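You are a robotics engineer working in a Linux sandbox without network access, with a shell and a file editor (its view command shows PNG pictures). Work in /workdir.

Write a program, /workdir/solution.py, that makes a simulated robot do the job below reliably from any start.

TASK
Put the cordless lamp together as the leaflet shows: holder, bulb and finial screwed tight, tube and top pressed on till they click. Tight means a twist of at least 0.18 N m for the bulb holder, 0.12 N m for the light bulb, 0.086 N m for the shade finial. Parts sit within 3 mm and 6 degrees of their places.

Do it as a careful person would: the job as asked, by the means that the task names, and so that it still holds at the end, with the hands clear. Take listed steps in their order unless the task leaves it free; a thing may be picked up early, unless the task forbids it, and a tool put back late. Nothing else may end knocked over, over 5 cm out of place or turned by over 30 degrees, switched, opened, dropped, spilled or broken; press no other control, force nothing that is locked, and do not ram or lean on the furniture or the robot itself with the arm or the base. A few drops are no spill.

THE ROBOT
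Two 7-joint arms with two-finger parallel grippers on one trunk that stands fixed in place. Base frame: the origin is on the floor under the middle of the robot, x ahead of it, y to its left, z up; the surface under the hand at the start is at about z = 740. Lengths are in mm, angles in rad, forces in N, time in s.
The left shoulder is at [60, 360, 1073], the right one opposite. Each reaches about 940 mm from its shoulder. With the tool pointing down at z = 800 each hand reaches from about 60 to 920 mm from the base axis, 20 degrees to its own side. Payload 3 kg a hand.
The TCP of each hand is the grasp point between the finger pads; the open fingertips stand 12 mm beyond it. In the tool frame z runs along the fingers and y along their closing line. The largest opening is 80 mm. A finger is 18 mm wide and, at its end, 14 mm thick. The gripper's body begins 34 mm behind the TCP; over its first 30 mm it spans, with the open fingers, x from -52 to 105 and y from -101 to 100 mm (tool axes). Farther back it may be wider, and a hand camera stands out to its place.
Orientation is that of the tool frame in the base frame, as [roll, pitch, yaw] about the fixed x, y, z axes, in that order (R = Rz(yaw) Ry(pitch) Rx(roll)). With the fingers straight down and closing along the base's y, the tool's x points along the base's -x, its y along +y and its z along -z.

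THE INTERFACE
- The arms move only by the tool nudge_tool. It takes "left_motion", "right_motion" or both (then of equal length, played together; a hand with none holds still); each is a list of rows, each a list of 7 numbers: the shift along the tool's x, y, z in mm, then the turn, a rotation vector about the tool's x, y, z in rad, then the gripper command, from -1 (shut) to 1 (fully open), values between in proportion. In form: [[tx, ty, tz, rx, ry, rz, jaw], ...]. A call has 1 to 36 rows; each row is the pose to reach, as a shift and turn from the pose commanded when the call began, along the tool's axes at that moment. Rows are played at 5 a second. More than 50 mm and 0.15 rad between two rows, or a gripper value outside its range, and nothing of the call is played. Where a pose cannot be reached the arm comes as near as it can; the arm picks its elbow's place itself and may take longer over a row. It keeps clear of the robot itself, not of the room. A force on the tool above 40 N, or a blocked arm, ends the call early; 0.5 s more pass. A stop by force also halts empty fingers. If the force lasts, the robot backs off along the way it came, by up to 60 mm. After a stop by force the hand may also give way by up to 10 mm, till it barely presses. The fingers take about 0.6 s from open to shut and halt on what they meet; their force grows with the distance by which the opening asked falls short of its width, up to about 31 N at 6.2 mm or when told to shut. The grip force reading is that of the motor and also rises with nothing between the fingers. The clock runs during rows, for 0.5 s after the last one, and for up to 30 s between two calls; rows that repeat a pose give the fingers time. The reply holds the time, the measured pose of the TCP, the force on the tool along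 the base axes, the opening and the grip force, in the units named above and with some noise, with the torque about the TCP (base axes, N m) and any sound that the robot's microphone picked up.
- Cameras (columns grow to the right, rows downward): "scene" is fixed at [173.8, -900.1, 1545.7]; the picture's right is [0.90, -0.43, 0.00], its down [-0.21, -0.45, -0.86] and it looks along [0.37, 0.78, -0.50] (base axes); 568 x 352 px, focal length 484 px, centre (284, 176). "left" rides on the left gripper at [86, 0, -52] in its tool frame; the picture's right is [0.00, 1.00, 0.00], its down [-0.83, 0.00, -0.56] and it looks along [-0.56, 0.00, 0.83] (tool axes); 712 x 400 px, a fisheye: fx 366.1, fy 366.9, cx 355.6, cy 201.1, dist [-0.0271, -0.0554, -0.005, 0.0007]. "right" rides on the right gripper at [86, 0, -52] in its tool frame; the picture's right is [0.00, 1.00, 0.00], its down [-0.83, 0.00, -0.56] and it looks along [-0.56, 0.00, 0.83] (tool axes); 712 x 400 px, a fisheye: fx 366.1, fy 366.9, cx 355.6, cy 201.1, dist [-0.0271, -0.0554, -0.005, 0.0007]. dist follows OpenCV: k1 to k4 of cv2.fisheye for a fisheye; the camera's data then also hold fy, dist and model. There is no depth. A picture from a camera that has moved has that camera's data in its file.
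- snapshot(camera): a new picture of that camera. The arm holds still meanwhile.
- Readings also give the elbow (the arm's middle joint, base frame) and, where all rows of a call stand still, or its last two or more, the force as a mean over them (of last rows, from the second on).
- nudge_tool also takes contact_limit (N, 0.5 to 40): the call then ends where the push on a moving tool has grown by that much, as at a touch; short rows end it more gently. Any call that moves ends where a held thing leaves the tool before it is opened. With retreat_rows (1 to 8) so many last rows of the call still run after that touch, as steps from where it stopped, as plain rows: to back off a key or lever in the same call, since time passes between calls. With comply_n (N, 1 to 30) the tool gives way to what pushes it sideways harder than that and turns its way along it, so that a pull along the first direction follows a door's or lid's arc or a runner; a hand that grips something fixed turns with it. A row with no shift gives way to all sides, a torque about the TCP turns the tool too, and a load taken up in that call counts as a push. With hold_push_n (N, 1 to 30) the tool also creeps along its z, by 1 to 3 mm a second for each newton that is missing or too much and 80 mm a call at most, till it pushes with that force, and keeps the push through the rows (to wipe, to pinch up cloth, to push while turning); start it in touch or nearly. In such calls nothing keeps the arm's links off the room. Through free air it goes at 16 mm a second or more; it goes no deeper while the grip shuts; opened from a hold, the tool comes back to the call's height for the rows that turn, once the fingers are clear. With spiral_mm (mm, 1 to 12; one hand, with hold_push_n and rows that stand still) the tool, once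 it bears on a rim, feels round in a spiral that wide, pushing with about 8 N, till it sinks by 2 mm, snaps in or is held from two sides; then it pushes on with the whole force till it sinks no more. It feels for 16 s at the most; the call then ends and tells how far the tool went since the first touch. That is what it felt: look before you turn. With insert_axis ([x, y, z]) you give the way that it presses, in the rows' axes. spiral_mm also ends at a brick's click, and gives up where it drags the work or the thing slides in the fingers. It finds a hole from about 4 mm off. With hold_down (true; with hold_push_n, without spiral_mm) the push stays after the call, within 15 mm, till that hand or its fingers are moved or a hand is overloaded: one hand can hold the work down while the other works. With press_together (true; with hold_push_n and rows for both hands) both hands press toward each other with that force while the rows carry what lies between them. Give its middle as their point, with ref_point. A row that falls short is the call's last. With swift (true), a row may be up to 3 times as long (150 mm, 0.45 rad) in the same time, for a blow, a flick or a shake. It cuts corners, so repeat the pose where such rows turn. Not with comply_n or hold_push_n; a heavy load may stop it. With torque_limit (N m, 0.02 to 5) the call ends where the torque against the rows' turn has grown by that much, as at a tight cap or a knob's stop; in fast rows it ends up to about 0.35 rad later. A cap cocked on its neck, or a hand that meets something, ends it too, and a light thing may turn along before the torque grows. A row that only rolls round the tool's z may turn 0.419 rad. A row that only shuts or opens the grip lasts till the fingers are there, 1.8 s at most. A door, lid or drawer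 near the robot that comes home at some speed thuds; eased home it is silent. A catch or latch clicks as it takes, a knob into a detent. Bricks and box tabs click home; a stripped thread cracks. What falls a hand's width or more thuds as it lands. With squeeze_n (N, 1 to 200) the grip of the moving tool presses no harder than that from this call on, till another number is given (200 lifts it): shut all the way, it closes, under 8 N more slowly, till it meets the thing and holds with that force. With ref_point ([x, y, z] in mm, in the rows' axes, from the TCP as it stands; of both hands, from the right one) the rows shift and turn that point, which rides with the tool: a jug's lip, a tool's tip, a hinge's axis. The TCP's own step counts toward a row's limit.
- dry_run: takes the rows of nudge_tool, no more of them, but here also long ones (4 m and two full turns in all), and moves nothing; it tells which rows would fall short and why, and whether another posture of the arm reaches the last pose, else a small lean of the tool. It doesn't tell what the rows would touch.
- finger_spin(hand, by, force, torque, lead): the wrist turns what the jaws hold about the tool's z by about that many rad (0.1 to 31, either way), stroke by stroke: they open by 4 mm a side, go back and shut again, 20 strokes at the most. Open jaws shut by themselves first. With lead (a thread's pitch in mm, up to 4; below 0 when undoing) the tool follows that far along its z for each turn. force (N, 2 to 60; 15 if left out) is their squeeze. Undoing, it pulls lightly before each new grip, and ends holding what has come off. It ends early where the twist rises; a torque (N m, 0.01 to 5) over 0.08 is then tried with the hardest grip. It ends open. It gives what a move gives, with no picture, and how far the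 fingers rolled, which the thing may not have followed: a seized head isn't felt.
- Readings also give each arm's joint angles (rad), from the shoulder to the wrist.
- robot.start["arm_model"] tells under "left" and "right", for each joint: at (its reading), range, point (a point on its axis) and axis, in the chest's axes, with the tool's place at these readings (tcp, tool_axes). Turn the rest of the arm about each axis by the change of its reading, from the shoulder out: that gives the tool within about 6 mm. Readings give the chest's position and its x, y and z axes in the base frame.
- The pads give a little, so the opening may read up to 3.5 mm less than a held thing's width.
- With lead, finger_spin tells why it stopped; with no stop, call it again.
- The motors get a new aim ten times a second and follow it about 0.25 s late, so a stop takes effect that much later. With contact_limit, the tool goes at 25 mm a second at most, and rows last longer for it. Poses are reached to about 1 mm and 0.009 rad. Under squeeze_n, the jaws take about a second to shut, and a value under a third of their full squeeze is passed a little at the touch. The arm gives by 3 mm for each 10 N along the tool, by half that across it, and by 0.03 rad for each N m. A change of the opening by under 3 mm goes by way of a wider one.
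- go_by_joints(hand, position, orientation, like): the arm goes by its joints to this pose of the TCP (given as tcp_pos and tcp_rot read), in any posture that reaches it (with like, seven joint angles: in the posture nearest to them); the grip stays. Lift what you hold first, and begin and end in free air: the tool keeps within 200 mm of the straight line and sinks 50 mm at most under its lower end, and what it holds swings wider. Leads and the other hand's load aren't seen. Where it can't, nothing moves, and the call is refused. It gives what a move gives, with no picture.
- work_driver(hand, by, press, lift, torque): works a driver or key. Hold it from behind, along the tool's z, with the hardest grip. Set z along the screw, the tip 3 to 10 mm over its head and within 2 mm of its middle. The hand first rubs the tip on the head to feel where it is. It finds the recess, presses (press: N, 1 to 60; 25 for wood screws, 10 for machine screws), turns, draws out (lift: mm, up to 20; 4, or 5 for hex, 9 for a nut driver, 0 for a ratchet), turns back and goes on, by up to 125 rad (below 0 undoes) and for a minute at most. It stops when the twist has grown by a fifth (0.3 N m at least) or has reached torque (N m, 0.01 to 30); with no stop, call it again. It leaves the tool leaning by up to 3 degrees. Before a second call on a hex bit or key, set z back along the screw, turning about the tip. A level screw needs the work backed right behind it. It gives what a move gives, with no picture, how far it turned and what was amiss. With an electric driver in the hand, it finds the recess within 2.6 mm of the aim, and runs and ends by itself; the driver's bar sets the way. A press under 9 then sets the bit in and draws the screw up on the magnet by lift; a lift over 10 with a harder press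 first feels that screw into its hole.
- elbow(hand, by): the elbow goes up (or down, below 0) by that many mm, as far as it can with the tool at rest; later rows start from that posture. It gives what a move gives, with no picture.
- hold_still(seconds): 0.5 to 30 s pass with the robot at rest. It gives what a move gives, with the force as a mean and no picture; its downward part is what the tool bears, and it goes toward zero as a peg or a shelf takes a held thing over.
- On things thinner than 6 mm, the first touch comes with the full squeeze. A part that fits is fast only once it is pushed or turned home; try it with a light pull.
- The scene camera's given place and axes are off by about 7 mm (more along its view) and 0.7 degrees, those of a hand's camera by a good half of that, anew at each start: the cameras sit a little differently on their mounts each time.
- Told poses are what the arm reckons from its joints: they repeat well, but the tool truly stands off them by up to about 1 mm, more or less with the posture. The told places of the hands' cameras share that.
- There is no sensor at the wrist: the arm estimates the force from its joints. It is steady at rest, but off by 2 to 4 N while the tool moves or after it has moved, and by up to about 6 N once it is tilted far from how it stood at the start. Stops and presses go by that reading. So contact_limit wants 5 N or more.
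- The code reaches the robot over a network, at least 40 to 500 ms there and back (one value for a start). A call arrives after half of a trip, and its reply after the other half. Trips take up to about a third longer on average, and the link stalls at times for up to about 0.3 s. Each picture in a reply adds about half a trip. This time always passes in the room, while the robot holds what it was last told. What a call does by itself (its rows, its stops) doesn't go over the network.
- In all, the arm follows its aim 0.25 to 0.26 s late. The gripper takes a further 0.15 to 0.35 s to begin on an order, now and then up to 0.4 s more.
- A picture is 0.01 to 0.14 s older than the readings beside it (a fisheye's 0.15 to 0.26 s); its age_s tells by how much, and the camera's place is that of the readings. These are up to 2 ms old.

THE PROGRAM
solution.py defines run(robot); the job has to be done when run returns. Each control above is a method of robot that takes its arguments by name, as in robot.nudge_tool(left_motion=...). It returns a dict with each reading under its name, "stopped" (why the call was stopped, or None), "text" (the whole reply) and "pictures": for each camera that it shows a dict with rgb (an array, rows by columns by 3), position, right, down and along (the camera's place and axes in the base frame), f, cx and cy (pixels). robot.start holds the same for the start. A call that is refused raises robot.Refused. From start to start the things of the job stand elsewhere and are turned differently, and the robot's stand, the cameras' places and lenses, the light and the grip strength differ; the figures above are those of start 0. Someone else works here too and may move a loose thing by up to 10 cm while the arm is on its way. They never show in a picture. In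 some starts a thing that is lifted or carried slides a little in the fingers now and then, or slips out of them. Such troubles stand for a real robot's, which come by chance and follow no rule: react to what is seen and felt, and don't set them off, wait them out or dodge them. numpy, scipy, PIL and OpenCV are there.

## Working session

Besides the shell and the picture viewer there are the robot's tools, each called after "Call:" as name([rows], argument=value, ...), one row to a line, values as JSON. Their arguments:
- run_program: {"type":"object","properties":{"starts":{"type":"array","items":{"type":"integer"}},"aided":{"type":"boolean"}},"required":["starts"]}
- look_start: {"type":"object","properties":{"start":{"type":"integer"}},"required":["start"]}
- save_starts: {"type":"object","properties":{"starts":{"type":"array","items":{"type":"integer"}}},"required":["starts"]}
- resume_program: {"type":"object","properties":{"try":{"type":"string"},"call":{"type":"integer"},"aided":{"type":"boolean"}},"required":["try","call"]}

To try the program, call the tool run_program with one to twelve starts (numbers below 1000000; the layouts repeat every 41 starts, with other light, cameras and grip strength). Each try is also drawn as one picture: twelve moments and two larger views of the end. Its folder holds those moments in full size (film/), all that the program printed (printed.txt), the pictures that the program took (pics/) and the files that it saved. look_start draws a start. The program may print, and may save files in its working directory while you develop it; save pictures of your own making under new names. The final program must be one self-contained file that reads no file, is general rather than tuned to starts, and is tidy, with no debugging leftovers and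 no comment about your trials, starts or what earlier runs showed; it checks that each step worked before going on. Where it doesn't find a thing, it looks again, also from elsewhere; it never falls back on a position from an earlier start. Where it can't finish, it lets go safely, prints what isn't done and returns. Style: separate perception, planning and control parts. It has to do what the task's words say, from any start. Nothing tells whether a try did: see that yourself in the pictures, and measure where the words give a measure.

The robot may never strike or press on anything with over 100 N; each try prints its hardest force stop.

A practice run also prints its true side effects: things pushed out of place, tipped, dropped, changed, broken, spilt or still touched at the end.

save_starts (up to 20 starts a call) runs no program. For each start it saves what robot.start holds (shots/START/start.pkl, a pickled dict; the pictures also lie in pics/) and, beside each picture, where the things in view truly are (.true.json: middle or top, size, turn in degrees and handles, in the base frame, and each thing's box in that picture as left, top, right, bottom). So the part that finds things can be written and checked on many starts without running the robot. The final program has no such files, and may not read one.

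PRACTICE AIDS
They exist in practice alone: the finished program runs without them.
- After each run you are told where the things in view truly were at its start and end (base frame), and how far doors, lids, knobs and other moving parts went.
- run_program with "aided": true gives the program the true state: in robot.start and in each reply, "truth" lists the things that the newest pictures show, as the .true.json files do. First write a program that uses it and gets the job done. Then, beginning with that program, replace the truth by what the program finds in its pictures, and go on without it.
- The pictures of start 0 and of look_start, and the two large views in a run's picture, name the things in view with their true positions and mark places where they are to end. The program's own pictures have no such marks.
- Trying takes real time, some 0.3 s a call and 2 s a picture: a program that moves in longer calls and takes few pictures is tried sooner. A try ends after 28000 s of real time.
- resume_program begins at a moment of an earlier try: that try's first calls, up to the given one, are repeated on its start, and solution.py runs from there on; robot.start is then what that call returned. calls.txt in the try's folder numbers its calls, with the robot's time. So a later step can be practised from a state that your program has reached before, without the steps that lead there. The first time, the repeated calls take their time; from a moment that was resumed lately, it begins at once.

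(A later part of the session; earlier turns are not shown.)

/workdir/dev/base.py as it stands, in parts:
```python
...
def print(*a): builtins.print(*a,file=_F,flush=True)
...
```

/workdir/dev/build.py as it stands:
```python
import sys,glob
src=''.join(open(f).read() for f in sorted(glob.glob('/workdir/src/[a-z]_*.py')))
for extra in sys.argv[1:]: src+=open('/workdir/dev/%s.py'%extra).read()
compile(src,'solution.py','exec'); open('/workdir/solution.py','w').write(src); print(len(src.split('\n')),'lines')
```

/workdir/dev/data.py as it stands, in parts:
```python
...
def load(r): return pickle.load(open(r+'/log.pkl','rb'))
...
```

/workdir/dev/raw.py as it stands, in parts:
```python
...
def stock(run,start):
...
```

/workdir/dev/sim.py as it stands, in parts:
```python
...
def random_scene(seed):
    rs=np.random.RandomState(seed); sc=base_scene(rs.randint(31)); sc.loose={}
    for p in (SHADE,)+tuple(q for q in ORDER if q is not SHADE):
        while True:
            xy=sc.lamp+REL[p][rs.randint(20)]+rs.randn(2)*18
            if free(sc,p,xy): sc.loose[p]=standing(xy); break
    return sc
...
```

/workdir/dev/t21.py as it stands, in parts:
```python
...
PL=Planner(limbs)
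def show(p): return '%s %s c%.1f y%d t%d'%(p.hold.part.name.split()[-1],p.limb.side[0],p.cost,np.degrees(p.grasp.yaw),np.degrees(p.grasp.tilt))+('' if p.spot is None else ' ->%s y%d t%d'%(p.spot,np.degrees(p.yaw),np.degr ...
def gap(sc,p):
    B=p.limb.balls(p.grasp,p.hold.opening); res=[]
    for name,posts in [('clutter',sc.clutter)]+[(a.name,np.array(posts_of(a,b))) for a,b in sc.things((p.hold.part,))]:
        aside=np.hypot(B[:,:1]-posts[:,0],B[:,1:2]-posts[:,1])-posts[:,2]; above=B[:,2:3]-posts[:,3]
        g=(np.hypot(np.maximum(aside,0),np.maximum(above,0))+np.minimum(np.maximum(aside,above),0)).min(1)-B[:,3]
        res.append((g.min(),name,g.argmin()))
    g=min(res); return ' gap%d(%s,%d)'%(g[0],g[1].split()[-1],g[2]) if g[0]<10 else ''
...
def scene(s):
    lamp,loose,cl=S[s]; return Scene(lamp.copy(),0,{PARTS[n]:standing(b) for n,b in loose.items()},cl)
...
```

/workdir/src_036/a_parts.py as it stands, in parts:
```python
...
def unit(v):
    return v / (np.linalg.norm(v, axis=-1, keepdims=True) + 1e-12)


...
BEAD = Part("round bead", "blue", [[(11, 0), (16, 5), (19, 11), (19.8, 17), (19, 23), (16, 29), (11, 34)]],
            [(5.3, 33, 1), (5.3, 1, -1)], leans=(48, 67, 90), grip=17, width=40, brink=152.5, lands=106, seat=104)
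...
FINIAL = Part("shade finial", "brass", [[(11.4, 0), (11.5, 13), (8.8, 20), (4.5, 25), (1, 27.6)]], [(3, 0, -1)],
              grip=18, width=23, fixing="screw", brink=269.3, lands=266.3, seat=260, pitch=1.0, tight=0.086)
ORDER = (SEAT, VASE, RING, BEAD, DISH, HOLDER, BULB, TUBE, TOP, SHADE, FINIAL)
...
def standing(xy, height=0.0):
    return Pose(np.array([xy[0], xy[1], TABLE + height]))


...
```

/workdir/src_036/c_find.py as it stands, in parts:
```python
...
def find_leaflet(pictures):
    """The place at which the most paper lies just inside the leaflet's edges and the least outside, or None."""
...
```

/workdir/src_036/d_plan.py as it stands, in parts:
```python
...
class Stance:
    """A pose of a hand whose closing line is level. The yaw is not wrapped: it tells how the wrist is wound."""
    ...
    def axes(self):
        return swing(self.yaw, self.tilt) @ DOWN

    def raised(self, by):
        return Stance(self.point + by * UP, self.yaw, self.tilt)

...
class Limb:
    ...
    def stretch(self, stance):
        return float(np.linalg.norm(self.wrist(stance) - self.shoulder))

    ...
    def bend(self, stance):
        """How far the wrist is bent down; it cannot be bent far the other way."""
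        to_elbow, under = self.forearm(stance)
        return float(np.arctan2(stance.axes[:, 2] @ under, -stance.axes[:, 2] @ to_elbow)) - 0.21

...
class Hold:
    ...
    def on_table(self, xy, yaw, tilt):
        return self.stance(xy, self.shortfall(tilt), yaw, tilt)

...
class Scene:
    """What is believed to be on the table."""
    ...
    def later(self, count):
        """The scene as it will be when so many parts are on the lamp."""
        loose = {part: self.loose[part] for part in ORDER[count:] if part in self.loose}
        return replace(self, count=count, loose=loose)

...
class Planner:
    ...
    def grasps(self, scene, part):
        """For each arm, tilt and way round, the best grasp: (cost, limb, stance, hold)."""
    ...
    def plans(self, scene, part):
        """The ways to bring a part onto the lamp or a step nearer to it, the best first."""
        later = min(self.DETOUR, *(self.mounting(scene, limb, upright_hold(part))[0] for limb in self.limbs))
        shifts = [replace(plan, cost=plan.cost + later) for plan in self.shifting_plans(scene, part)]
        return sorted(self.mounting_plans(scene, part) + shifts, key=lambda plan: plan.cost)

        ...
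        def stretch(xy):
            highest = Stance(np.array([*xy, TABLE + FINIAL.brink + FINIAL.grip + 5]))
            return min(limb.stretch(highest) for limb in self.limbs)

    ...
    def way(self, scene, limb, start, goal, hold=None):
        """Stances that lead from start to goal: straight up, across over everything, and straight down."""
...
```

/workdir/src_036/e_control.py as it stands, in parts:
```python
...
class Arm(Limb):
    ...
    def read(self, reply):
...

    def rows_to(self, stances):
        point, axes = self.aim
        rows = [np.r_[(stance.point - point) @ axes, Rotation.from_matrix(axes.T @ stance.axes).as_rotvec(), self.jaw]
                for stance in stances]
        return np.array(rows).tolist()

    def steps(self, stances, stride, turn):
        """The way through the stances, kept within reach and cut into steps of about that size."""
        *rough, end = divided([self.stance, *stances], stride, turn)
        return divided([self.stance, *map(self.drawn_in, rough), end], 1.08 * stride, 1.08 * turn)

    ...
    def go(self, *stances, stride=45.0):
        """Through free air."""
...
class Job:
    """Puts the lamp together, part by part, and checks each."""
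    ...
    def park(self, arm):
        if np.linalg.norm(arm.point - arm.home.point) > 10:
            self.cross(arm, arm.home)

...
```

View /workdir/runs/036_start31/film.png

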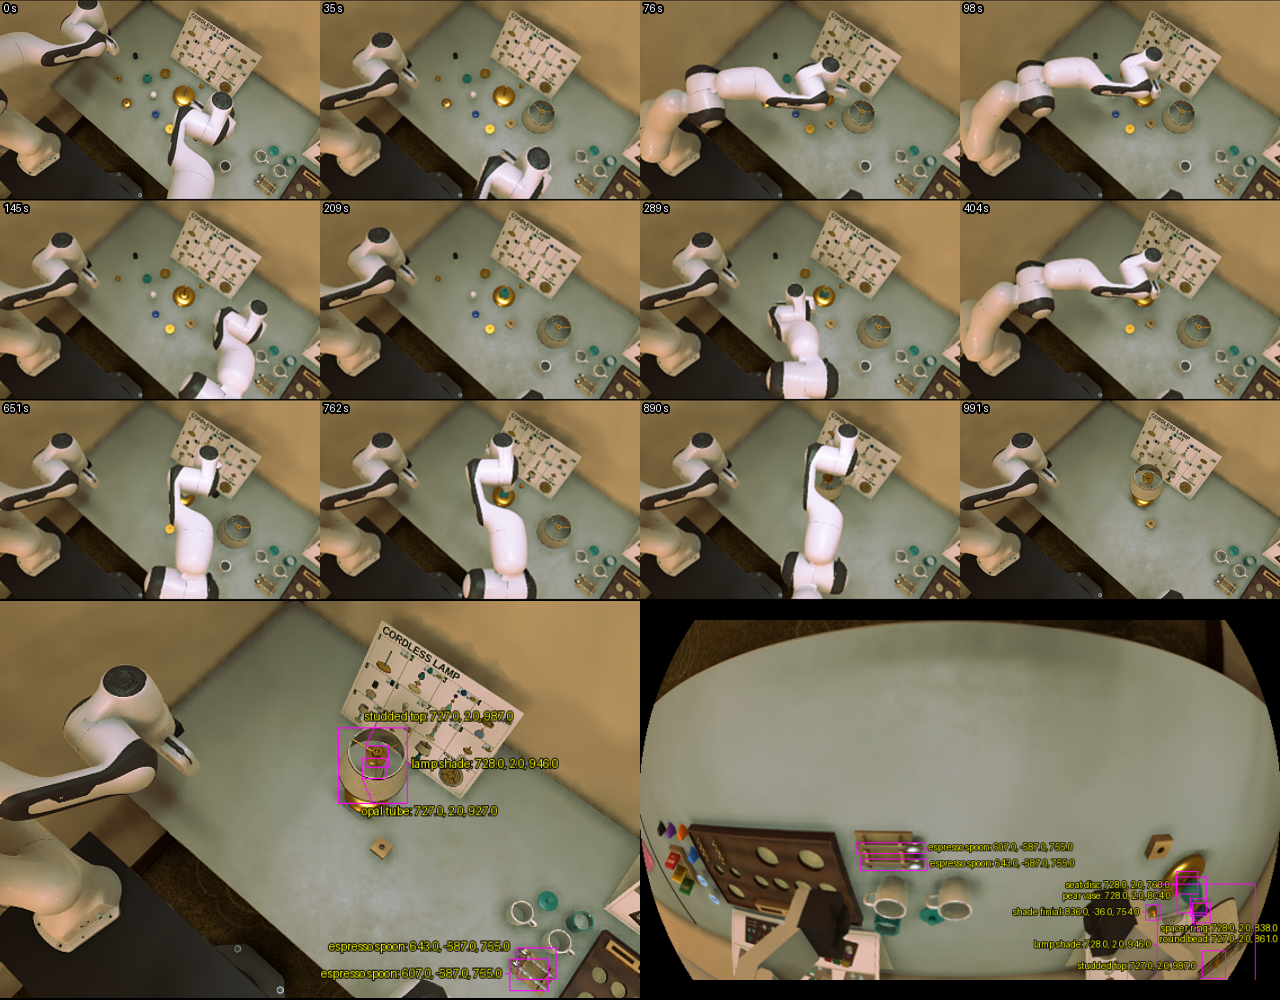

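View /workdir/runs/036_start36/film.png

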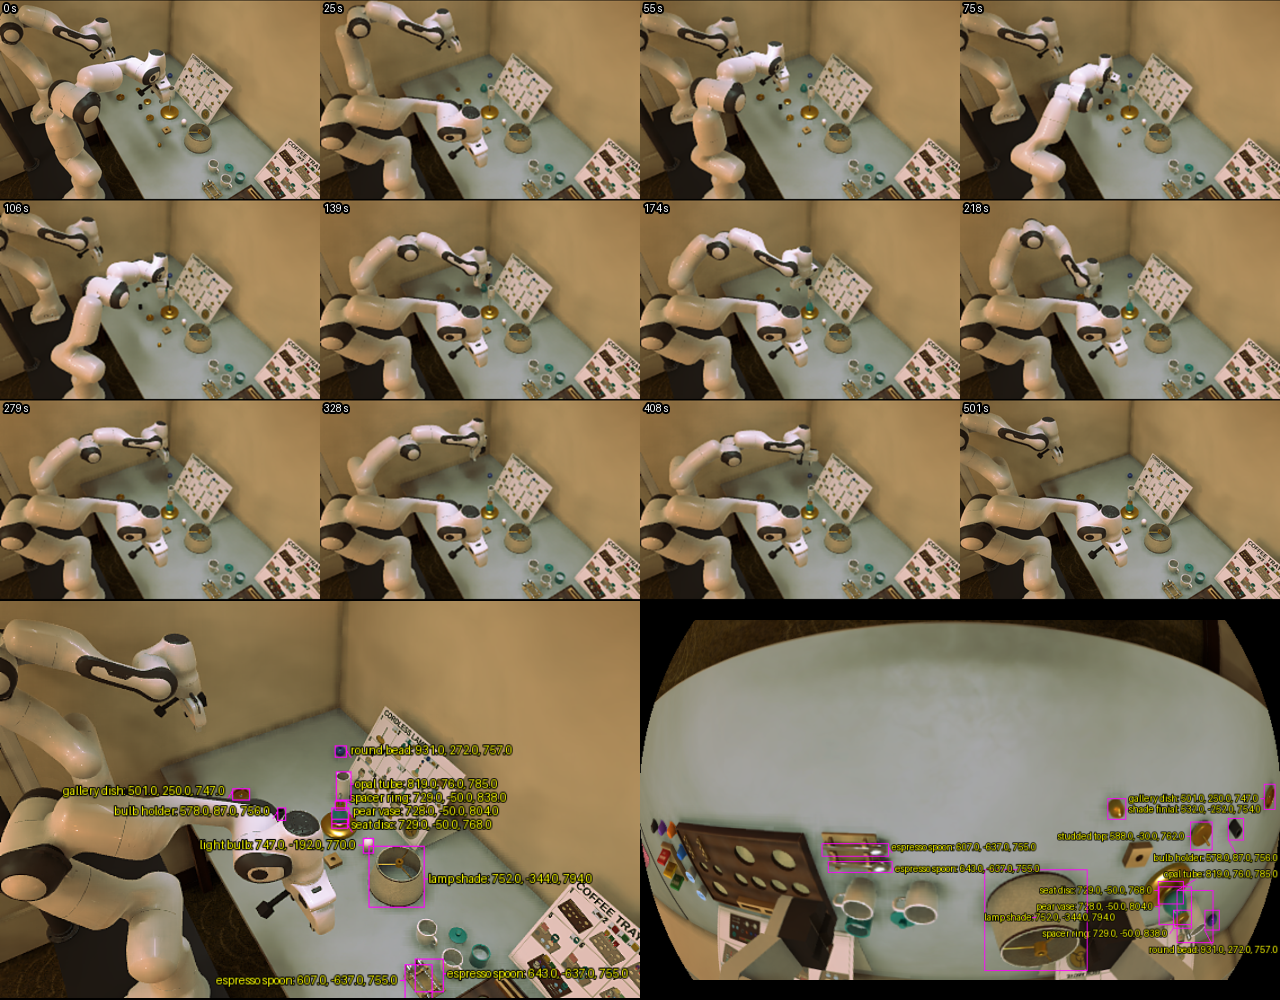

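Call:
save_starts(starts=[31,32,33,34,35,36,37,38,39,40])

```text
shots/31: start.pkl, pics/000_scene.true.json, pics/000_right.true.json, pics/000_left.true.json
shots/32: start.pkl, pics/000_scene.true.json, pics/000_right.true.json, pics/000_left.true.json
shots/33: start.pkl, pics/000_scene.true.json, pics/000_right.true.json, pics/000_left.true.json
shots/34: start.pkl, pics/000_scene.true.json, pics/000_right.true.json, pics/000_left.true.json
shots/35: start.pkl, pics/000_scene.true.json, pics/000_right.true.json, pics/000_left.true.json
shots/36: start.pkl, pics/000_scene.true.json, pics/000_right.true.json, pics/000_left.true.json
shots/37: start.pkl, pics/000_scene.true.json, pics/000_right.true.json, pics/000_left.true.json
shots/38: start.pkl, pics/000_scene.true.json, pics/000_right.true.json, pics/000_left.true.json
shots/39: start.pkl, pics/000_scene.true.json, pics/000_right.true.json, pics/000_left.true.json
shots/40: start.pkl, pics/000_scene.true.json, pics/000_right.true.json, pics/000_left.true.json
```

```bash
cd /workdir; cat dev/raw.py; cat dev/t47.py dev/t48.py | head -70; awk '{print $4}' runs/036_start36/calls.txt | uniq -c | tail -32 | tr '\n' ';'; echo; awk '{print $4}' runs/036_start31/calls.txt | sort | uniq -c
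```

```text
"""helpers for runs without hooks"""
from core import *
import json
def raw_pics(run):
    out=[]
    for f in sorted(glob.glob('/workdir/runs/%s/pics/*.png'%run)):
        n,side=f.split('/')[-1][:-4].split('_')
        if side=='scene': continue
        d=json.load(open(f[:-4]+'.json')); d['rgb']=cv2.imread(f)[...,::-1].copy(); out.append((int(n),side,d))
    return out
def stock(run,start):
    st=pickle.load(open('/workdir/shots/%d/start.pkl'%start,'rb'))
    lenses={s:Lens(st['pictures'][s],np.array(st[s+'_tcp_pos']),Rotation.from_euler('xyz',st[s+'_tcp_rot']).as_matrix()) for s in SIDES}
    R=[r for r in raw_pics(run) if r[0]>0]
    pics=[Picture(d,lenses[s],79.9) for n,s,d in R[:10]]
    calibrate_on_table(pics,list(lenses.values()))
    found={f.part:f.pose for f in find_standing((FOOT,*ORDER),pics)}
    for p,pose in found.items(): note_sightings(p,pose,pics,p,6)
    calibrate(list(lenses.values()))
    sc=Scene(); sc.clutter=clutter_posts(pics,found.items()); sc.lamp=found.pop(FOOT).base[:2]; sc.loose=found
    return sc,lenses,{n:Picture(d,lenses[s],79.9) for n,s,d in R},pics
def top_view(pics,x0,x1,y0,y1,k=3,z=0):
    X,Y=np.meshgrid(np.arange(x1,x0,-1/k),np.arange(y1,y0,-1/k),indexing='ij')
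    P=np.dstack([X,Y,np.full(X.shape,TABLE+z)]); acc=[]
    for p in pics:
        px=p.pixels(P); im=sample(p.data['rgb'],px).astype('f'); im[sample(p.usable,px)==0]=np.nan; acc.append(im)
    return np.nan_to_num(np.nanmedian(acc,axis=0)).astype('u1')[...,::-1].copy(), (lambda xy:(int((y1-xy[1])*k),int((x1-xy[0])*k)))
from surv import *
import time
def on_leaflet(places, aside, up):
    """Points of a leaflet's face; places hold the middle of its lower edge and its turn."""
    x, y, turn = np.moveaxis(places, -1, 0)[..., None]
    back = 0.5 * up
    return np.stack([x + back * np.cos(turn) - aside * np.sin(turn), y + back * np.sin(turn) + aside * np.cos(turn), TABLE + up + 0 * x], -1)

def find_leaflet(pictures):
    papers = [picture.likeness("paper") for picture in pictures]
    lower, sides = np.linspace(-180, 180, 12), np.tile(np.linspace(25, 150, 6), 2)
    def contrast(places, inset):
        total, views = 0.0, 0.0
        for picture, paper in zip(pictures, papers):
            inside, outside = (picture.pixels(on_leaflet(places, np.r_[lower, np.repeat([by - 210, 210 - by], 6)], np.r_[np.full(12, by), sides])) for by in (inset, -inset))
            seen = sample(picture.usable, inside) * sample(picture.usable, outside)
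            total, views = total + seen * (sample(paper, inside) - sample(paper, outside)), views + seen
        return np.mean(total / (views + 0.5), axis=1)
    places = np.array(list(itertools.product(np.arange(600, 1100, 24), np.arange(-400, 600, 24), (-0.15, 0.0, 0.15))))
    for step in (24, 12, 6, 3):
        scores = contrast(places, max(step,4))
        best = places[np.argmax(scores)]
        places = best + np.array(list(itertools.product(range(-3, 4), repeat=3))) * [step / 3, step / 3, step / 600]
    return best, scores.max()
if __name__=='__main__':
  for n in NAMES:
    pics,found,T=survey_of(n); C,c,R=leaflet_corners(T); t0=time.time()
    b,s=find_leaflet(pics)
    print(n,b[:2]-(C[0]+C[1])/2,'%.1f'%(np.degrees(b[2])-T['leaflet']['yaw']-90),'%.2f'%s,'%.1fs'%(time.time()-t0))
"""scenes of the 31 known layouts with the present clutter map"""
from surv import *
from raw import stock
out={}
for n in NAMES:
    k=int(n.split('start')[1])%41
    if k in out: continue
    pics,found,T=survey_of(n); cl=clutter_posts(pics,found.items()); lamp=found.pop(FOOT).base[:2]
    out[k]=lamp,{p.name:v.base for p,v in found.items()},cl
for k in range(20,31):
    sc,_,_,pics=stock('028_start%d'%k,k); out[k]=sc.lamp,{p.name:v.base for p,v in sc.loose.items()},sc.clutter; print(k,len(sc.loose),find_leaflet(pics))
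pickle.dump(out,open('scenes031.pkl','wb'))
      1 snapshot;      8 dry_run;      1 nudge_tool;      1 snapshot;      1 nudge_tool;      1 snapshot;      1 nudge_tool;      1 snapshot;      8 dry_run;      1 nudge_tool;      1 snapshot;      1 nudge_tool;      1 snapshot;      1 nudge_tool;      1 snapshot;      8 dry_run;      1 nudge_tool;      1 snapshot;      1 nudge_tool;      1 snapshot;      1 nudge_tool;      1 snapshot;      8 dry_run;      1 nudge_tool;      1 snapshot;      1 nudge_tool;      1 snapshot;      1 nudge_tool;      1 snapshot;      2 nudge_tool;      1 go_by_joints;      2 nudge_tool;
     31 dry_run
      6 finger_spin
     26 go_by_joints
    286 nudge_tool
    129 snapshot
```

```bash
cd /workdir/dev; cat > t51.py <<'E'
from raw import *
out=pickle.load(open('scenes031.pkl','rb'))
for k in range(31,41):
    sc,_,_,pics=stock('036_start%d'%k,k); out[k]=sc.lamp,{p.name:v.base for p,v in sc.loose.items()},sc.clutter; print(k,len(sc.loose),find_leaflet(pics),flush=True)
pickle.dump(out,open('scenes031.pkl','wb'))
E
python3 t51.py; sed -i 's/k<31/k<41/g; s/rs.randint(31)/rs.randint(41)/' sim.py; python3 sim.py 31 41
```

```text
31 11 [876.     6.     0.02]
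32 11 [894.  -2.   0.]
33 11 [844.    50.    -0.01]
34 11 [894. 150.   0.]
35 11 [942.    56.    -0.02]
36 11 [884.   -62.    -0.01]
37 11 [844.  98.   0.]
38 11 [946.    52.    -0.01]
39 11 [844. 150.   0.]
40 11 [892.   -50.    -0.01]
31 [728.   1.] worst 15 shifts 1 15s [disc] finial r c14.7 y202 t23 ->[ 460. -180.] y24 t23 gap2(clutter,50)
32 [729.  -0.] worst 9 shifts 1 13s holder l c9.0 y-17 t-29 ->[480.  60.] y-125 t-29
33 [679.  50.] worst 5 shifts 0 13s 
34 [728. 151.] worst 5 shifts 2 17s tube r c5.4 y26 t-16 ->[460. -60.] y-23 t-16 | finial r c3.5 y115 t0 ->[ 540. -120.] y26 t0
35 [779.  49.] worst 7 shifts 4 15s [vase] finial r c7.3 y-36 t-8 ->[520. -40.] y64 t-8 gap7(clutter,34) | bulb r c3.1 y4 t0 ->[ 480. -180.] y23 t0 | tube r c4.2 y17 t-8 ->[ 480. -180.] y-36 t-8 | top r c3.3 y-19 t0 ->[ 480. -180.] y23 t0
36 [728. -51.] worst 12 shifts 2 17s bead l c12.0 y-170 t37 ->[460.  40.] y-8 t37 | tube l c4.4 y9 t-8 ->[540. 120.] y-26 t-8
37 [679. 100.] worst 3 shifts 0 12s 
38 [780.  51.] worst 3 shifts 1 10s finial r c3.2 y9 t0 ->[ 500. -160.] y24 t0
39 [679. 150.] worst 7 shifts 5 35s [vase] holder l c7.4 y-1 t8 ->[540. 360.] y0 t8 gap6(lamp,55) | [bead] shade r c3.0 y18 t0 ->[ 420. -160.] y29 t0 | bulb r c5.6 y11 t-16 ->[440.  60.] y107 t-16 | tube r c3.1 y10 t0 ->[440.  60.] y77 t0 | top r c4.4 y-42 t8 ->[440.  60.] y17 t8
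40 [727. -50.] worst 4 shifts 1 14s holder l c4.3 y-13 t-8 ->[500.  60.] y-94 t-8
```

```bash
cd /workdir/dev; cat exp_dry.py | head -40; cat > t52.py <<'E'
from t21 import *
for k,part,n in ((31,FINIAL,0),(31,FINIAL,10),(36,BEAD,3)):
    sc=scene(k).later(n); print(k,n,sc.loose[part].base)
    for c,l,s,h in PL.grasps(sc,part): print('  ',l.side,'c%.1f y%d t%d'%(c,np.degrees(s.yaw),np.degrees(s.tilt)),s.point,'stretch %.0f bend %.2f'%(l.stretch(s),l.bend(s)))
    for p in PL.plans(sc,part)[:8]: print('     ',show(p),gap(sc,p))
E
python3 t52.py; awk '{print $1,$4}' ../runs/036_start31/calls.txt | grep dry | tr '\n' ';'; echo;  awk '{print $1,$4}' ../runs/036_start36/calls.txt | grep dry | head -20| tr '\n' ';'
```

```text
def _run(robot):
    job=Job(robot); a=job.arms[1]
    for s in ([Stance(np.array([600,-200,900.]))],[Stance(np.array([600,-200,900.])),Stance(np.array([900,-200,900.]))],[Stance(np.array([600,-200,900.]),-2.5)],[Stance(np.array([450,300,1000.]))],[Stance(np.array([500,-200,800.]),0.3,1.0)],[Stance(np.array([500,-200,800.]),1.8,1.0),Stance(np.array([500,-200,800.]),3.4,1.0)]):
        r=robot.dry_run(right_motion=a.rows_to(a.steps(s,1000,1.2))); _p({k:v for k,v in r.items()})
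31 0 [836.35 -35.21 740.  ]
   right c10.5 y202 t23 [836.35 -35.21 760.56] stretch 697 bend 0.51
   right c19.2 y202 t29 [836.35 -35.21 760.89] stretch 685 bend 0.29
      finial r c15.0 y202 t23 ->[ 460. -180.] y24 t23  gap2(clutter,50)
      finial r c15.1 y202 t23 ->[ 460. -180.] y54 t23  gap2(clutter,50)
      finial r c15.2 y202 t23 ->[ 460. -180.] y-35 t23  gap2(clutter,50)
      finial r c15.2 y202 t23 ->[ 460. -180.] y84 t23  gap2(clutter,50)
      finial r c24.5 y202 t29 ->[ 460. -180.] y54 t29  gap0(shade,66)
      finial r c24.5 y202 t29 ->[ 460. -180.] y24 t29  gap0(shade,66)
      finial r c24.6 y202 t29 ->[ 460. -180.] y84 t29  gap0(shade,66)
      finial r c24.7 y202 t29 ->[ 460. -180.] y-35 t29  gap0(shade,66)
31 10 [836.35 -35.21 740.  ]
36 3 [931.39 271.05 740.  ]
   left c6.1 y-170 t37 [931.39 271.05 760.  ] stretch 712 bend 0.32
   left c7.1 y-170 t44 [931.39 271.05 759.88] stretch 707 bend 0.13
      bead l c12.0 y-170 t37 ->[460.  40.] y-8 t37 
      bead l c12.0 y-170 t37 ->[460.  40.] y-68 t37 
      bead l c12.2 y-170 t37 ->[460.  40.] y-128 t37 
      bead l c12.4 y-170 t37 ->[460.  40.] y51 t37 
      bead l c13.9 y-170 t44 ->[460.  40.] y-68 t44 
      bead l c14.0 y-170 t44 ->[460.  40.] y-8 t44 
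      bead l c14.1 y-170 t44 ->[460.  40.] y-128 t44 
      bead l c14.4 y-170 t44 ->[460.  40.] y51 t44 
33 dry_run;34 dry_run;35 dry_run;36 dry_run;37 dry_run;38 dry_run;39 dry_run;40 dry_run;44 dry_run;78 dry_run;94 dry_run;95 dry_run;96 dry_run;97 dry_run;101 dry_run;129 dry_run;130 dry_run;131 dry_run;132 dry_run;133 dry_run;165 dry_run;166 dry_run;167 dry_run;168 dry_run;169 dry_run;203 dry_run;231 dry_run;259 dry_run;291 dry_run;329 dry_run;360 dry_run;
33 dry_run;63 dry_run;95 dry_run;113 dry_run;134 dry_run;135 dry_run;136 dry_run;137 dry_run;138 dry_run;139 dry_run;140 dry_run;141 dry_run;148 dry_run;149 dry_run;150 dry_run;151 dry_run;152 dry_run;153 dry_run;154 dry_run;155 dry_run;
```

```bash
cd /workdir/dev; cat > exp_dry2.py <<'E'

def _run(robot):
    job=Job(robot); L,R=job.arms
    job.scene.lamp=np.array([728.,0]); job.park(R); job.park(L)
    _p(robot.start['arm_model'])
    def ask(a,goal,tag):
        for how,st in (('way',job.planner.way(job.scene,a,a.stance,goal)),('direct',[goal.raised(60),goal])):
            steps=a.steps(st,1000.0,0.6)
            r=robot._r.dry_run(**{a.side+'_motion':a.rows_to(steps)})
            _p(tag,how,_s(goal),'stretch %.0f bend %.2f'%(a.stretch(goal),a.bend(goal)),len(steps),r['text'].replace('\n',' | ')[:600])
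    for y,t in ((-170,37),(-170,44),(-170,30),(-160,37),(-5,-23),(-5,-27),(-5,-30),(-5,-37)):
        ask(L,Stance(np.array([931.4,271,760.]),*np.radians([y,t])),'bead')
    for y,t in ((202,23),(202,29),(187,23),(172,23),(22,-23)):
        ask(R,Stance(np.array([836.4,-35.2,760.6]),*np.radians([y,t])),'finial')
E
cd ..; python3 dev/build.py hooks exp_dry2
```

```text
1937 lines
```

Call:
run_program(starts=[36], aided=true)

```text
start 36: the program ran to its end; ended at 16 s after 30 calls; force stops 0; side effects: none; picture: runs/038_start36/film.png
truly, at the start (base frame, mm): seat disc middle [649.0, 118.0, 747.0], turned 16.0 degrees; pear vase middle [809.0, 163.0, 769.0], turned 27.0 degrees; spacer ring middle [649.0, 265.0, 745.0], turned -75.0 degrees; round bead middle [931.0, 272.0, 757.0], turned 69.0 degrees; gallery dish middle [501.0, 250.0, 747.0], turned -160.0 degrees; lamp shade middle [752.0, -344.0, 794.0], turned 180.0 degrees; bulb holder middle [578.0, 87.0, 756.0], turned -121.0 degrees; light bulb middle [747.0, -192.0, 770.0], turned 47.0 degrees; opal tube middle [819.0, 76.0, 785.0], turned 94.0 degrees; studded top middle [588.0, -30.0, 762.0], turned -15.0 degrees; shade finial middle [532.0, -252.0, 754.0], turned 47.0 degrees; lamp foot middle [728.0, -50.0, 816.0], turned -90.0 degrees
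truly, at the end (base frame, mm): seat disc middle [649.0, 118.0, 747.0], turned 16.0 degrees; pear vase middle [809.0, 163.0, 769.0], turned 27.0 degrees; spacer ring middle [649.0, 265.0, 745.0], turned -75.0 degrees; round bead middle [931.0, 272.0, 757.0], turned 69.0 degrees; gallery dish middle [501.0, 250.0, 747.0], turned -160.0 degrees; lamp shade middle [752.0, -344.0, 794.0], turned 180.0 degrees; bulb holder middle [578.0, 87.0, 756.0], turned -121.0 degrees; light bulb middle [747.0, -192.0, 770.0], turned 47.0 degrees; opal tube middle [819.0, 76.0, 785.0], turned 94.0 degrees; studded top middle [588.0, -30.0, 762.0], turned -15.0 degrees; shade finial middle [532.0, -252.0, 754.0], turned 47.0 degrees; espresso spoon middle [607.0, -637.0, 755.0], turned -90.0 degrees; espresso spoon middle [643.0, -637.0, 755.0], turned -90.0 degrees
```

```bash
cd /workdir; cat $(ls -d runs/*_start36 | tail -1)/out.txt | cut -c1-2500
```

```text
   1.1 #1  . r 2  [ 558.3 -177.6 1113.2] F [-0.5, 0.5, -1.1] w 79.9 0.0 j0.27,-0.08,0.08 e-339  
   3.4 #2  . r go_by_joints  [ 359.8 -480.1 1090.2] F [0.3, -0.5, -0.7] w 79.9 0.0 j-0.39,-0.74,0.01 e-302  
   4.8 #3  . r 3  [ 359.5 -479.7 1059.6] F [0.8, -0.3, 1.0] w 79.9 0.1 j-0.38,-0.72,0.00 e-304  
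   6.7 #4  . l 5  [ 399.6  329.9 1059.4] F [-0.5, 2.0, 1.2] w 79.9 0.1 j0.05,-0.65,0.04 e363  
   6.7 #4  {'left': {'at': [0.06981, -0.39567, 0.08604, 2.52776, 0.03857, 1.0081, 0.12689], 'range': [[-2.86234, 2.86234], [-1.72788, 1.72788], [-2.86234, 2.86234], [0.10472, 3.03687], [-2.86234, 2.86234], [-0.57596, 3.12414], [-3.64774, 2.07694]], 'point': [[60.0, 360.0, 0.0], [60.0, 360.0, 0.0], [-61.5, 368.5, 291.6], [13.7, 356.1, 323.3], [379.1, 305.7, 188.3], [379.1, 305.7, 188.3], [466.4, 294.4, 81.3]], 'axis': [[0.0, 0.0, -1.0], [0.0698, 0.9976, 0.0], [0.3844, -0.0269, -0.9228], [0.1487, 0.9883, 0.0331], [-0.8391, 0.1084, 0.5331], [0.1285, 0.9917, 0.0006], [-0.0005, -0.0005, 1.0]], 'slides': [False, False, False, False, False, False, False], 'tcp': [466.4, 294.5, -18.7], 'tool_axes': [[-1.0, 0.0019, -0.0005], [0.0019, 1.0, 0.0005], [0.0005, 0.0005, -1.0]]}, 'right': {'at': [0.26704, -0.05934, 0.08238, 2.10731, 0.00541, 1.09327, 0.34715], 'range': [[-2.86234, 2.86234], [-1.72788, 1.72788], [-2.86234, 2.86234], [0.10472, 3.03687], [-2.86234, 2.86234], [-0.57596, 3.12414], [-3.64774, 2.07694]], 'point': [[60.0, -360.0, 0.0], [60.0, -360.0, 0.0], [41.9, -364.9, 315.4], [119.3, -336.7, 320.3], [475.6, -207.5, 217.2], [475.6, -207.5, 217.2], [558.3, -177.6, 110.2]], 'axis': [[0.0, 0.0, 1.0], [-0.2638, 0.9646, 0.0], [-0.0572, -0.0156, 0.9982], [-0.3422, 0.9396, -0.0049], [0.8353, 0.3019, -0.4595], [-0.3398, 0.9405, 0.0], [0.0002, 0.0001, -1.0]], 'slides': [False, False, False, False, False, False, False], 'tcp': [558.4, -177.6, 10.2], 'tool_axes': [[-1.0, 0.0004, -0.0002], [0.0004, 1.0, 0.0001], [0.0002, 0.0001, -1.0]]}}
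   6.7 #4  bead way <[931.4 271.  760. ] y-170 t37> stretch 712 bend 0.33 8 every row is in reach
   6.7 #4  bead direct <[931.4 271.  760. ] y-170 t37> stretch 712 bend 0.33 7 every row is in reach
   6.7 #4  bead way <[931.4 271.  760. ] y-170 t44> stretch 707 bend 0.13 8 every row is in reach
   6.7 #4  bead direct <[931.4 271.  760. ] y-170 t44> stretch 707 bend 0.13 7 every row is in reach
   6.7 #4  bead way <[931.4 271.  760. ] y-170 t30> stretch 721 bend 0.61 8 every row is in reach
   6.7 #4  bead direct <[931.4 271.  760. ] y-170 t30> stretch 721 bend 0.61 7 every row is in reach
   6.7 #4  bead way <[931.4 271.  760. ] y-160 t37> stretch 716 bend 0.42 7 every row is in reach
   6.7 #4  bead direct <[931.4 271.  760. ] y-160 t37> stretch 716 bend 0.42 6 every row is in reach
   6.7 #4  bead way <[931.4 271.  760. ] y-5 t-23> stretch 731 bend 0.74 3 left hand would fall short: row 3 (row 3: the arm is stretched; short by 53.0 mm and 0.0 rad; no clear posture reaches the last pose from here)
   6.7 #4  bead direct <[931.4 271.  760. ] y-5 t-23> stretch 731 bend 0.74 2 left hand would fall short: row 2 (row 2: the arm is stretched; short by 33.0 mm and 0.0 rad; no clear posture reaches the last pose from here)
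   6.7 #4  bead way <[931.4 271.  760. ] y-5 t-27> stretch 723 bend 0.65 3 left hand would fall short: row 3 (row 3: the arm is stretched; short by 11.0 mm and 0.0 rad; no clear posture reaches the last pose from here)
   6.7 #4  bead direct <[931.4 271.  760. ] y-5 t-27> stretch 723 bend 0.65 2 left hand would fall short: row 2 (row 2: the arm is stretched; short by 11.0 mm and 0.0 rad; no clear posture reaches the last pose from here)
   6.7 #4  bead way <[931.4 271.  760. ] y-5 t-30> stretch 719 bend 0.54 3 every row is in reach
   6.7 #4  bead direct <[931.4 271.  760. ] y-5 t-30> stretch 719 bend 0.54 2 every row is in reach
   6.7 #4  bead way <[931.4 271.  760. ] y-5 t-37> stretch 710 bend 0.28 4 every row is in reach
   6.7 #4  bead direct <[931.4 271.  760. ] y-5 t-37> stretch 710 bend 0.28 3 every row is in reach
   6.7 #4  finial way <[836.4 -35.2 760.6] y202 t23> stretch 698 bend 0.51 8 right hand would fall short: row 7, 8 (row 7: joint 7 at its end (1 is at the shoulder); short by 11.0 mm and 0.576 rad; another posture of the arm reaches the last pose)
   6.7 #4  finial direct <[836.4 -35.2 760.6] y202 t23> stretch 698 bend 0.51 7 right hand would fall short: row 6, 7 (row 6: joint 7 at its end (1 is at the shoulder); short by 11.0 mm and 0.541 rad; another posture of the arm reaches the last pose)
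   6.7 #4  finial way <[836.4 -35.2 760.6] y202 t29> stretch 687 bend 0.32 8 right hand would fall short: row 7, 8 (row 7: the arm is stretched; short by 66.0 mm and 3.316 rad; another posture of the arm reaches the last pose)
   6.7 #4  finial direct <[836.4 -35.2 760.6] y202 t29> stretch 687 bend 0.32 7 right hand would fall short: row 6, 7 (row 6: joint 7 at its end (1 is at the shoulder); short by 9.0 mm and 0.436 rad; another posture of the arm reaches the last pose)
   6.7 #4  finial way <[836.4 -35.2 760.6] y187 t23> stretch 700 bend 0.54 8 right hand would fall short: row 7, 8 (row 7: joint 7 at its end (1 is at the shoulder); short by 16.0 mm and 0.82 rad; another posture of the arm reaches the last pose)
   6.7 #4  finial direct <[836.4 -35.2 760.6] y187 t23> stretch 700 bend 0.54 7 right hand would fall short: row 6, 7 (row 6: joint 7 at its end (1 is at the shoulder); short by 16.0 mm and 0.803 rad; another posture of the arm reaches the last pose)
   6.7 #4  finial way <[836.4 -35.2 760.6] y172 t23> stretch 706 bend 0.63 8 every row is in reach
   6.7 #4  finial direct <[836.4 -35.2 760.6] y172 t23> stretch 706 bend 0.63 7 every row is in reach
   6.7 #4  finial way <[836.4 -35.2 760.6] y22 t-23> stretch 698 bend 0.51 3 every row is in reach
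   6.7 #4  finial direct <[836.4 -35.2 760.6] y22 t-23> stretch 698 bend 0.51 2 every row is in reach
```

```bash
cd /workdir/dev; cat > exp_dry2.py <<'E'

def _run(robot):
    job=Job(robot); L,R=job.arms
    S=_pickle.load(open('/workdir/dev/scenes031.pkl','rb')); PARTS={p.name:p for p in ORDER}
    def scene(s):
        lamp,loose,cl=S[s]; return Scene(lamp.copy(),0,{PARTS[n]:standing(b) for n,b in loose.items()},cl)
    job.scene=scene(36); job.park(R); job.park(L)
    def ask(a,st,tag):
        steps=a.steps(st,1000.0,0.6)
        r=robot._r.dry_run(**{a.side+'_motion':a.rows_to(steps)})
        _p(tag,len(steps),r['text'].replace('\n',' | ')[:600])
        if 'every' not in r['text']: _p('    ',' '.join('%d%s'%(i+1,_s(s)) for i,s in enumerate(steps)))
    for k,n,part in ((36,3,BEAD),(31,0,FINIAL)):
        sc=job.scene=scene(k).later(n)
        for plan in job.planner.plans(sc,part)[:8:2]:
            arm,hold=plan.limb,plan.hold; goal=hold.on_table(plan.spot,plan.yaw,plan.tilt)
            ask(arm,job.planner.way(sc,arm,arm.stance,plan.grasp)+job.planner.way(sc,arm,plan.grasp,goal,hold),_s(plan))
E
cd ..; python3 dev/build.py hooks exp_dry2
```

```text
1940 lines
```

Call:
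run_program(starts=[36], aided=true)

```text
start 36: the program ran to its end; ended at 10 s after 12 calls; force stops 0; side effects: none; picture: runs/039_start36/film.png
truly, at the start (base frame, mm): seat disc middle [649.0, 118.0, 747.0], turned 16.0 degrees; pear vase middle [809.0, 163.0, 769.0], turned 27.0 degrees; spacer ring middle [649.0, 265.0, 745.0], turned -75.0 degrees; round bead middle [931.0, 272.0, 757.0], turned 69.0 degrees; gallery dish middle [501.0, 250.0, 747.0], turned -160.0 degrees; lamp shade middle [752.0, -344.0, 794.0], turned 180.0 degrees; bulb holder middle [578.0, 87.0, 756.0], turned -121.0 degrees; light bulb middle [747.0, -192.0, 770.0], turned 47.0 degrees; opal tube middle [819.0, 76.0, 785.0], turned 94.0 degrees; studded top middle [588.0, -30.0, 762.0], turned -15.0 degrees; shade finial middle [532.0, -252.0, 754.0], turned 47.0 degrees; lamp foot middle [728.0, -50.0, 816.0], turned -90.0 degrees
truly, at the end (base frame, mm): seat disc middle [649.0, 118.0, 747.0], turned 16.0 degrees; pear vase middle [809.0, 163.0, 769.0], turned 27.0 degrees; spacer ring middle [649.0, 265.0, 745.0], turned -75.0 degrees; round bead middle [931.0, 272.0, 757.0], turned 69.0 degrees; gallery dish middle [501.0, 250.0, 747.0], turned -160.0 degrees; lamp shade middle [752.0, -344.0, 794.0], turned 180.0 degrees; bulb holder middle [578.0, 87.0, 756.0], turned -121.0 degrees; light bulb middle [747.0, -192.0, 770.0], turned 47.0 degrees; opal tube middle [819.0, 76.0, 785.0], turned 94.0 degrees; studded top middle [588.0, -30.0, 762.0], turned -15.0 degrees; shade finial middle [532.0, -252.0, 754.0], turned 47.0 degrees; espresso spoon middle [607.0, -637.0, 755.0], turned -90.0 degrees; espresso spoon middle [643.0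, -637.0, 755.0], turned -90.0 degrees
```

```bash
cd /workdir; cat $(ls -d runs/*_start36 | tail -1)/out.txt | cut -c1-1200
```

```text
   1.1 #1  . r 2  [ 558.3 -177.6 1113.2] F [-0.5, 0.5, -1.1] w 79.9 0.0 j0.27,-0.08,0.08 e-339  
   3.4 #2  . r go_by_joints  [ 359.8 -480.1 1090.2] F [0.3, -0.5, -0.7] w 79.9 0.0 j-0.39,-0.74,0.01 e-302  
   4.8 #3  . r 3  [ 359.5 -479.7 1059.2] F [0.7, -0.4, 1.4] w 79.9 0.1 j-0.38,-0.72,0.00 e-304  
   6.7 #4  . l 5  [ 399.8  329.7 1059.5] F [-0.6, 1.9, 1.2] w 79.9 0.1 j0.05,-0.65,0.04 e363  
   6.7 #4  plan(round bead left c12.0 <[931.4 271.1 760. ] y-171 t37> -> [460.  40.] y-9 t37) 15 every row is in reach
   6.7 #4  plan(round bead left c12.2 <[931.4 271.1 760. ] y-171 t37> -> [460.  40.] y-129 t37) 12 every row is in reach
   6.7 #4  plan(round bead left c13.9 <[931.4 271.1 759.9] y-171 t44> -> [460.  40.] y-69 t44) 13 every row is in reach
   6.7 #4  plan(round bead left c14.1 <[931.4 271.1 759.9] y-171 t44> -> [460.  40.] y-129 t44) 12 every row is in reach
   6.7 #4  plan(shade finial right c15.0 <[836.4 -35.2 760.6] y203 t23> -> [ 460. -180.] y24 t23) 16 right hand would fall short: row 7, 8, 9, 10 (row 7: the arm is stretched; short by 59.0 mm and 2.95 rad; another posture of the arm reaches the last pose)
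   6.7 #4       1<[ 359.8 -479.9 1059.7] y0 t0> 2<[ 439.2 -405.8 1037.9] y34 t4> 3<[ 518.7 -331.7 1016.2] y68 t8> 4<[ 598.1 -257.5  994.5] y101 t12> 5<[ 677.5 -183.4  972.7] y135 t15> 6<[ 756.9 -109.3  951. ] y169 t19> 7<[836.4 -35.2 929.2] y203 t23> 8<[836.4 -35.2 760.6] y203 t23> 9<[836.4 -35.2 937.8] y203 t23> 10<[773.6 -59.3 937.8] y173 t23> 11<[710.9 -83.5 937.8] y143 t23> 12<[ 648.2 -107.6  937.8] y113 t23> 13<[ 585.5 -131.7  937.8] y84 t23> 14<[ 522.7 -155.9  937.8] y54 t23> 15<[ 460.  -180.   937.8] y24 t23> 16<[ 460.  -180.   760.6] y24 t23>
   6.7 #4  plan(shade finial right c15.3 <[836.4 -35.2 760.6] y203 t23> -> [ 460. -180.] y-36 t23) 17 right hand would fall short: row 7, 8, 9, 10 (row 7: joint 7 at its end (1 is at the shoulder); short by 11.0 mm and 0.576 rad; another posture of the arm reaches the last pose)
   6.7 #4       1<[ 359.8 -479.9 1059.7] y0 t0> 2<[ 439.2 -405.8 1037.9] y34 t4> 3<[ 518.7 -331.7 1016.2] y68 t8> 4<[ 598.1 -257.5  994.5] y101 t12> 5<[ 677.5 -183.4  972.7] y135 t15> 6<[ 756.9 -109.3  951. ] y169 t19> 7<[836.4 -35.2 929.2] y203 t23> 8<[836.4 -35.2 760.6] y203 t23> 9<[836.4 -35.2 937.8] y203 t23> 10<[782.6 -55.9 937.8] y169 t23> 11<[728.8 -76.6 937.8] y135 t23> 12<[675.1 -97.3 937.8] y101 t23> 13<[ 621.3 -117.9  937.8] y66 t23> 14<[ 567.5 -138.6  937.8] y32 t23> 15<[ 513.8 -159.3  937.8] y-2 t23> 16<[ 460.  -180.   937.8] y-36 t23> 17<[ 460.  -180.   760.6] y-36 t23>
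   6.7 #4  plan(shade finial right c24.5 <[836.4 -35.2 760.9] y203 t30> -> [ 460. -180.] y54 t30) 15 right hand would fall short: row 7, 8, 9, 10 (row 7: the arm is stretched; short by 67.0 mm and 3.316 rad; another posture of the arm reaches the last pose)
   6.7 #4       1<[ 359.8 -479.9 1059.7] y0 t0> 2<[ 439.2 -405.8 1037.9] y34 t5> 3<[ 518.7 -331.7 1016.2] y68 t10> 4<[ 598.1 -257.5  994.5] y101 t15> 5<[ 677.5 -183.4  972.7] y135 t20> 6<[ 756.9 -109.3  951. ] y169 t25> 7<[836.4 -35.2 929.2] y203 t30> 8<[836.4 -35.2 760.9] y203 t30> 9<[836.4 -35.2 938.1] y203 t30> 10<[761.1 -64.2 938.1] y173 t30> 11<[685.8 -93.1 938.1] y143 t30> 12<[ 610.5 -122.1  938.1] y114 t30> 13<[ 535.3 -151.   938.1] y84 t30> 14<[ 460.  -180.   938.1] y54 t30> 15<[ 460.  -180.   760.9] y54 t30>
   6.7 #4  plan(shade finial right c24.6 <[836.4 -35.2 760.9] y203 t30> -> [ 460. -180.] y84 t30) 14 right hand would fall short: row 7, 8, 9, 10 (row 7: the arm is stretched; short by 67.0 mm and 3.316 rad; another posture of the arm reaches the last pose)
   6.7 #4       1<[ 359.8 -479.9 1059.7] y0 t0> 2<[ 439.2 -405.8 1037.9] y34 t5> 3<[ 518.7 -331.7 1016.2] y68 t10> 4<[ 598.1 -257.5  994.5] y101 t15> 5<[ 677.5 -183.4  972.7] y135 t20> 6<[ 756.9 -109.3  951. ] y169 t25> 7<[836.4 -35.2 929.2] y203 t30> 8<[836.4 -35.2 760.9] y203 t30> 9<[836.4 -35.2 938.1] y203 t30> 10<[742.3 -71.4 938.1] y173 t30> 11<[ 648.2 -107.6  938.1] y143 t30> 12<[ 554.1 -143.8  938.1] y114 t30> 13<[ 460.  -180.   938.1] y84 t30> 14<[ 460.  -180.   760.9] y84 t30>
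```

```bash
cd /workdir/dev; cat ed.py; cat > e20.py <<'E'
from ed import *
import re
p='/workdir/src/e_control.py'; s=open(p).read()
a=s[s.index("    def rows_to(self, stances):"):s.index("    def steps(self, stances")]
b='''    def rows_to(self, stances):
        """The rows that lead through the stances; a turn runs on beyond a half turn rather than jumping back."""
        (point, axes), turn, rows = self.aim, np.zeros(3), []
        for stance in stances:
            short = Rotation.from_matrix(axes.T @ stance.axes).as_rotvec()
            turn = min(short, short - 2 * np.pi * unit(short), key=lambda way: np.linalg.norm(way - turn))
            rows.append(np.r_[(stance.point - point) @ axes, turn, self.jaw].tolist())
        return rows

'''
open(p,'w').write(s.replace(a,b))
E
python3 e20.py; cat >> exp_dry2.py <<'E'
    sc=job.scene=scene(36).later(3)
    for y0 in (0.6,1.2):
        L.go(Stance(np.array([600,200,1050.]),y0))
        for plan in job.planner.plans(sc,BEAD)[:8:4]:
            arm,hold=plan.limb,plan.hold; goal=hold.on_table(plan.spot,plan.yaw,plan.tilt)
            ask(arm,job.planner.way(sc,arm,arm.stance,plan.grasp)+job.planner.way(sc,arm,plan.grasp,goal,hold),_s(plan))
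E
cd ..; python3 dev/build.py hooks exp_dry2
```

```text
s=path=None
def edit(p):
    global s,path
    path='/workdir/'+p; s=open(path).read()
def rep(a,b):
    global s
    assert s.count(a)==1,(s.count(a),a)
    s=s.replace(a,b); open(path,'w').write(s)
def between(a,b,new):
    """replaces from the start of a up to (not including) b"""
    global s
    assert s.count(a)==1,(s.count(a),a)
    i=s.index(a); j=len(s) if b is None else s.index(b,i+len(a))
    s=s[:i]+new+s[j:]; open(path,'w').write(s)
1949 lines
```

Call:
run_program(starts=[36], aided=true)

```text
start 36: the program ran to its end; ended at 16 s after 18 calls; force stops 0; side effects: none; picture: runs/040_start36/film.png
truly, at the start (base frame, mm): seat disc middle [649.0, 118.0, 747.0], turned 16.0 degrees; pear vase middle [809.0, 163.0, 769.0], turned 27.0 degrees; spacer ring middle [649.0, 265.0, 745.0], turned -75.0 degrees; round bead middle [931.0, 272.0, 757.0], turned 69.0 degrees; gallery dish middle [501.0, 250.0, 747.0], turned -160.0 degrees; lamp shade middle [752.0, -344.0, 794.0], turned 180.0 degrees; bulb holder middle [578.0, 87.0, 756.0], turned -121.0 degrees; light bulb middle [747.0, -192.0, 770.0], turned 47.0 degrees; opal tube middle [819.0, 76.0, 785.0], turned 94.0 degrees; studded top middle [588.0, -30.0, 762.0], turned -15.0 degrees; shade finial middle [532.0, -252.0, 754.0], turned 47.0 degrees; lamp foot middle [728.0, -50.0, 816.0], turned -90.0 degrees
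truly, at the end (base frame, mm): seat disc middle [649.0, 118.0, 747.0], turned 16.0 degrees; pear vase middle [809.0, 163.0, 769.0], turned 27.0 degrees; spacer ring middle [649.0, 265.0, 745.0], turned -75.0 degrees; round bead middle [931.0, 272.0, 757.0], turned 69.0 degrees; gallery dish middle [501.0, 250.0, 747.0], turned -160.0 degrees; lamp shade middle [752.0, -344.0, 794.0], turned 180.0 degrees; bulb holder middle [578.0, 87.0, 756.0], turned -121.0 degrees; light bulb middle [747.0, -192.0, 770.0], turned 47.0 degrees; opal tube middle [819.0, 76.0, 785.0], turned 94.0 degrees; studded top middle [588.0, -30.0, 762.0], turned -15.0 degrees; shade finial middle [532.0, -252.0, 754.0], turned 47.0 degrees; lamp foot middle [728.0, -50.0, 816.0], turned -90.0 degrees; espresso spoon middle [607.0, -637.0, 755.0], turned -90.0 degrees; espresso spoon middle [643.0, -637.0, 755.0], turned -90.0 degrees
```

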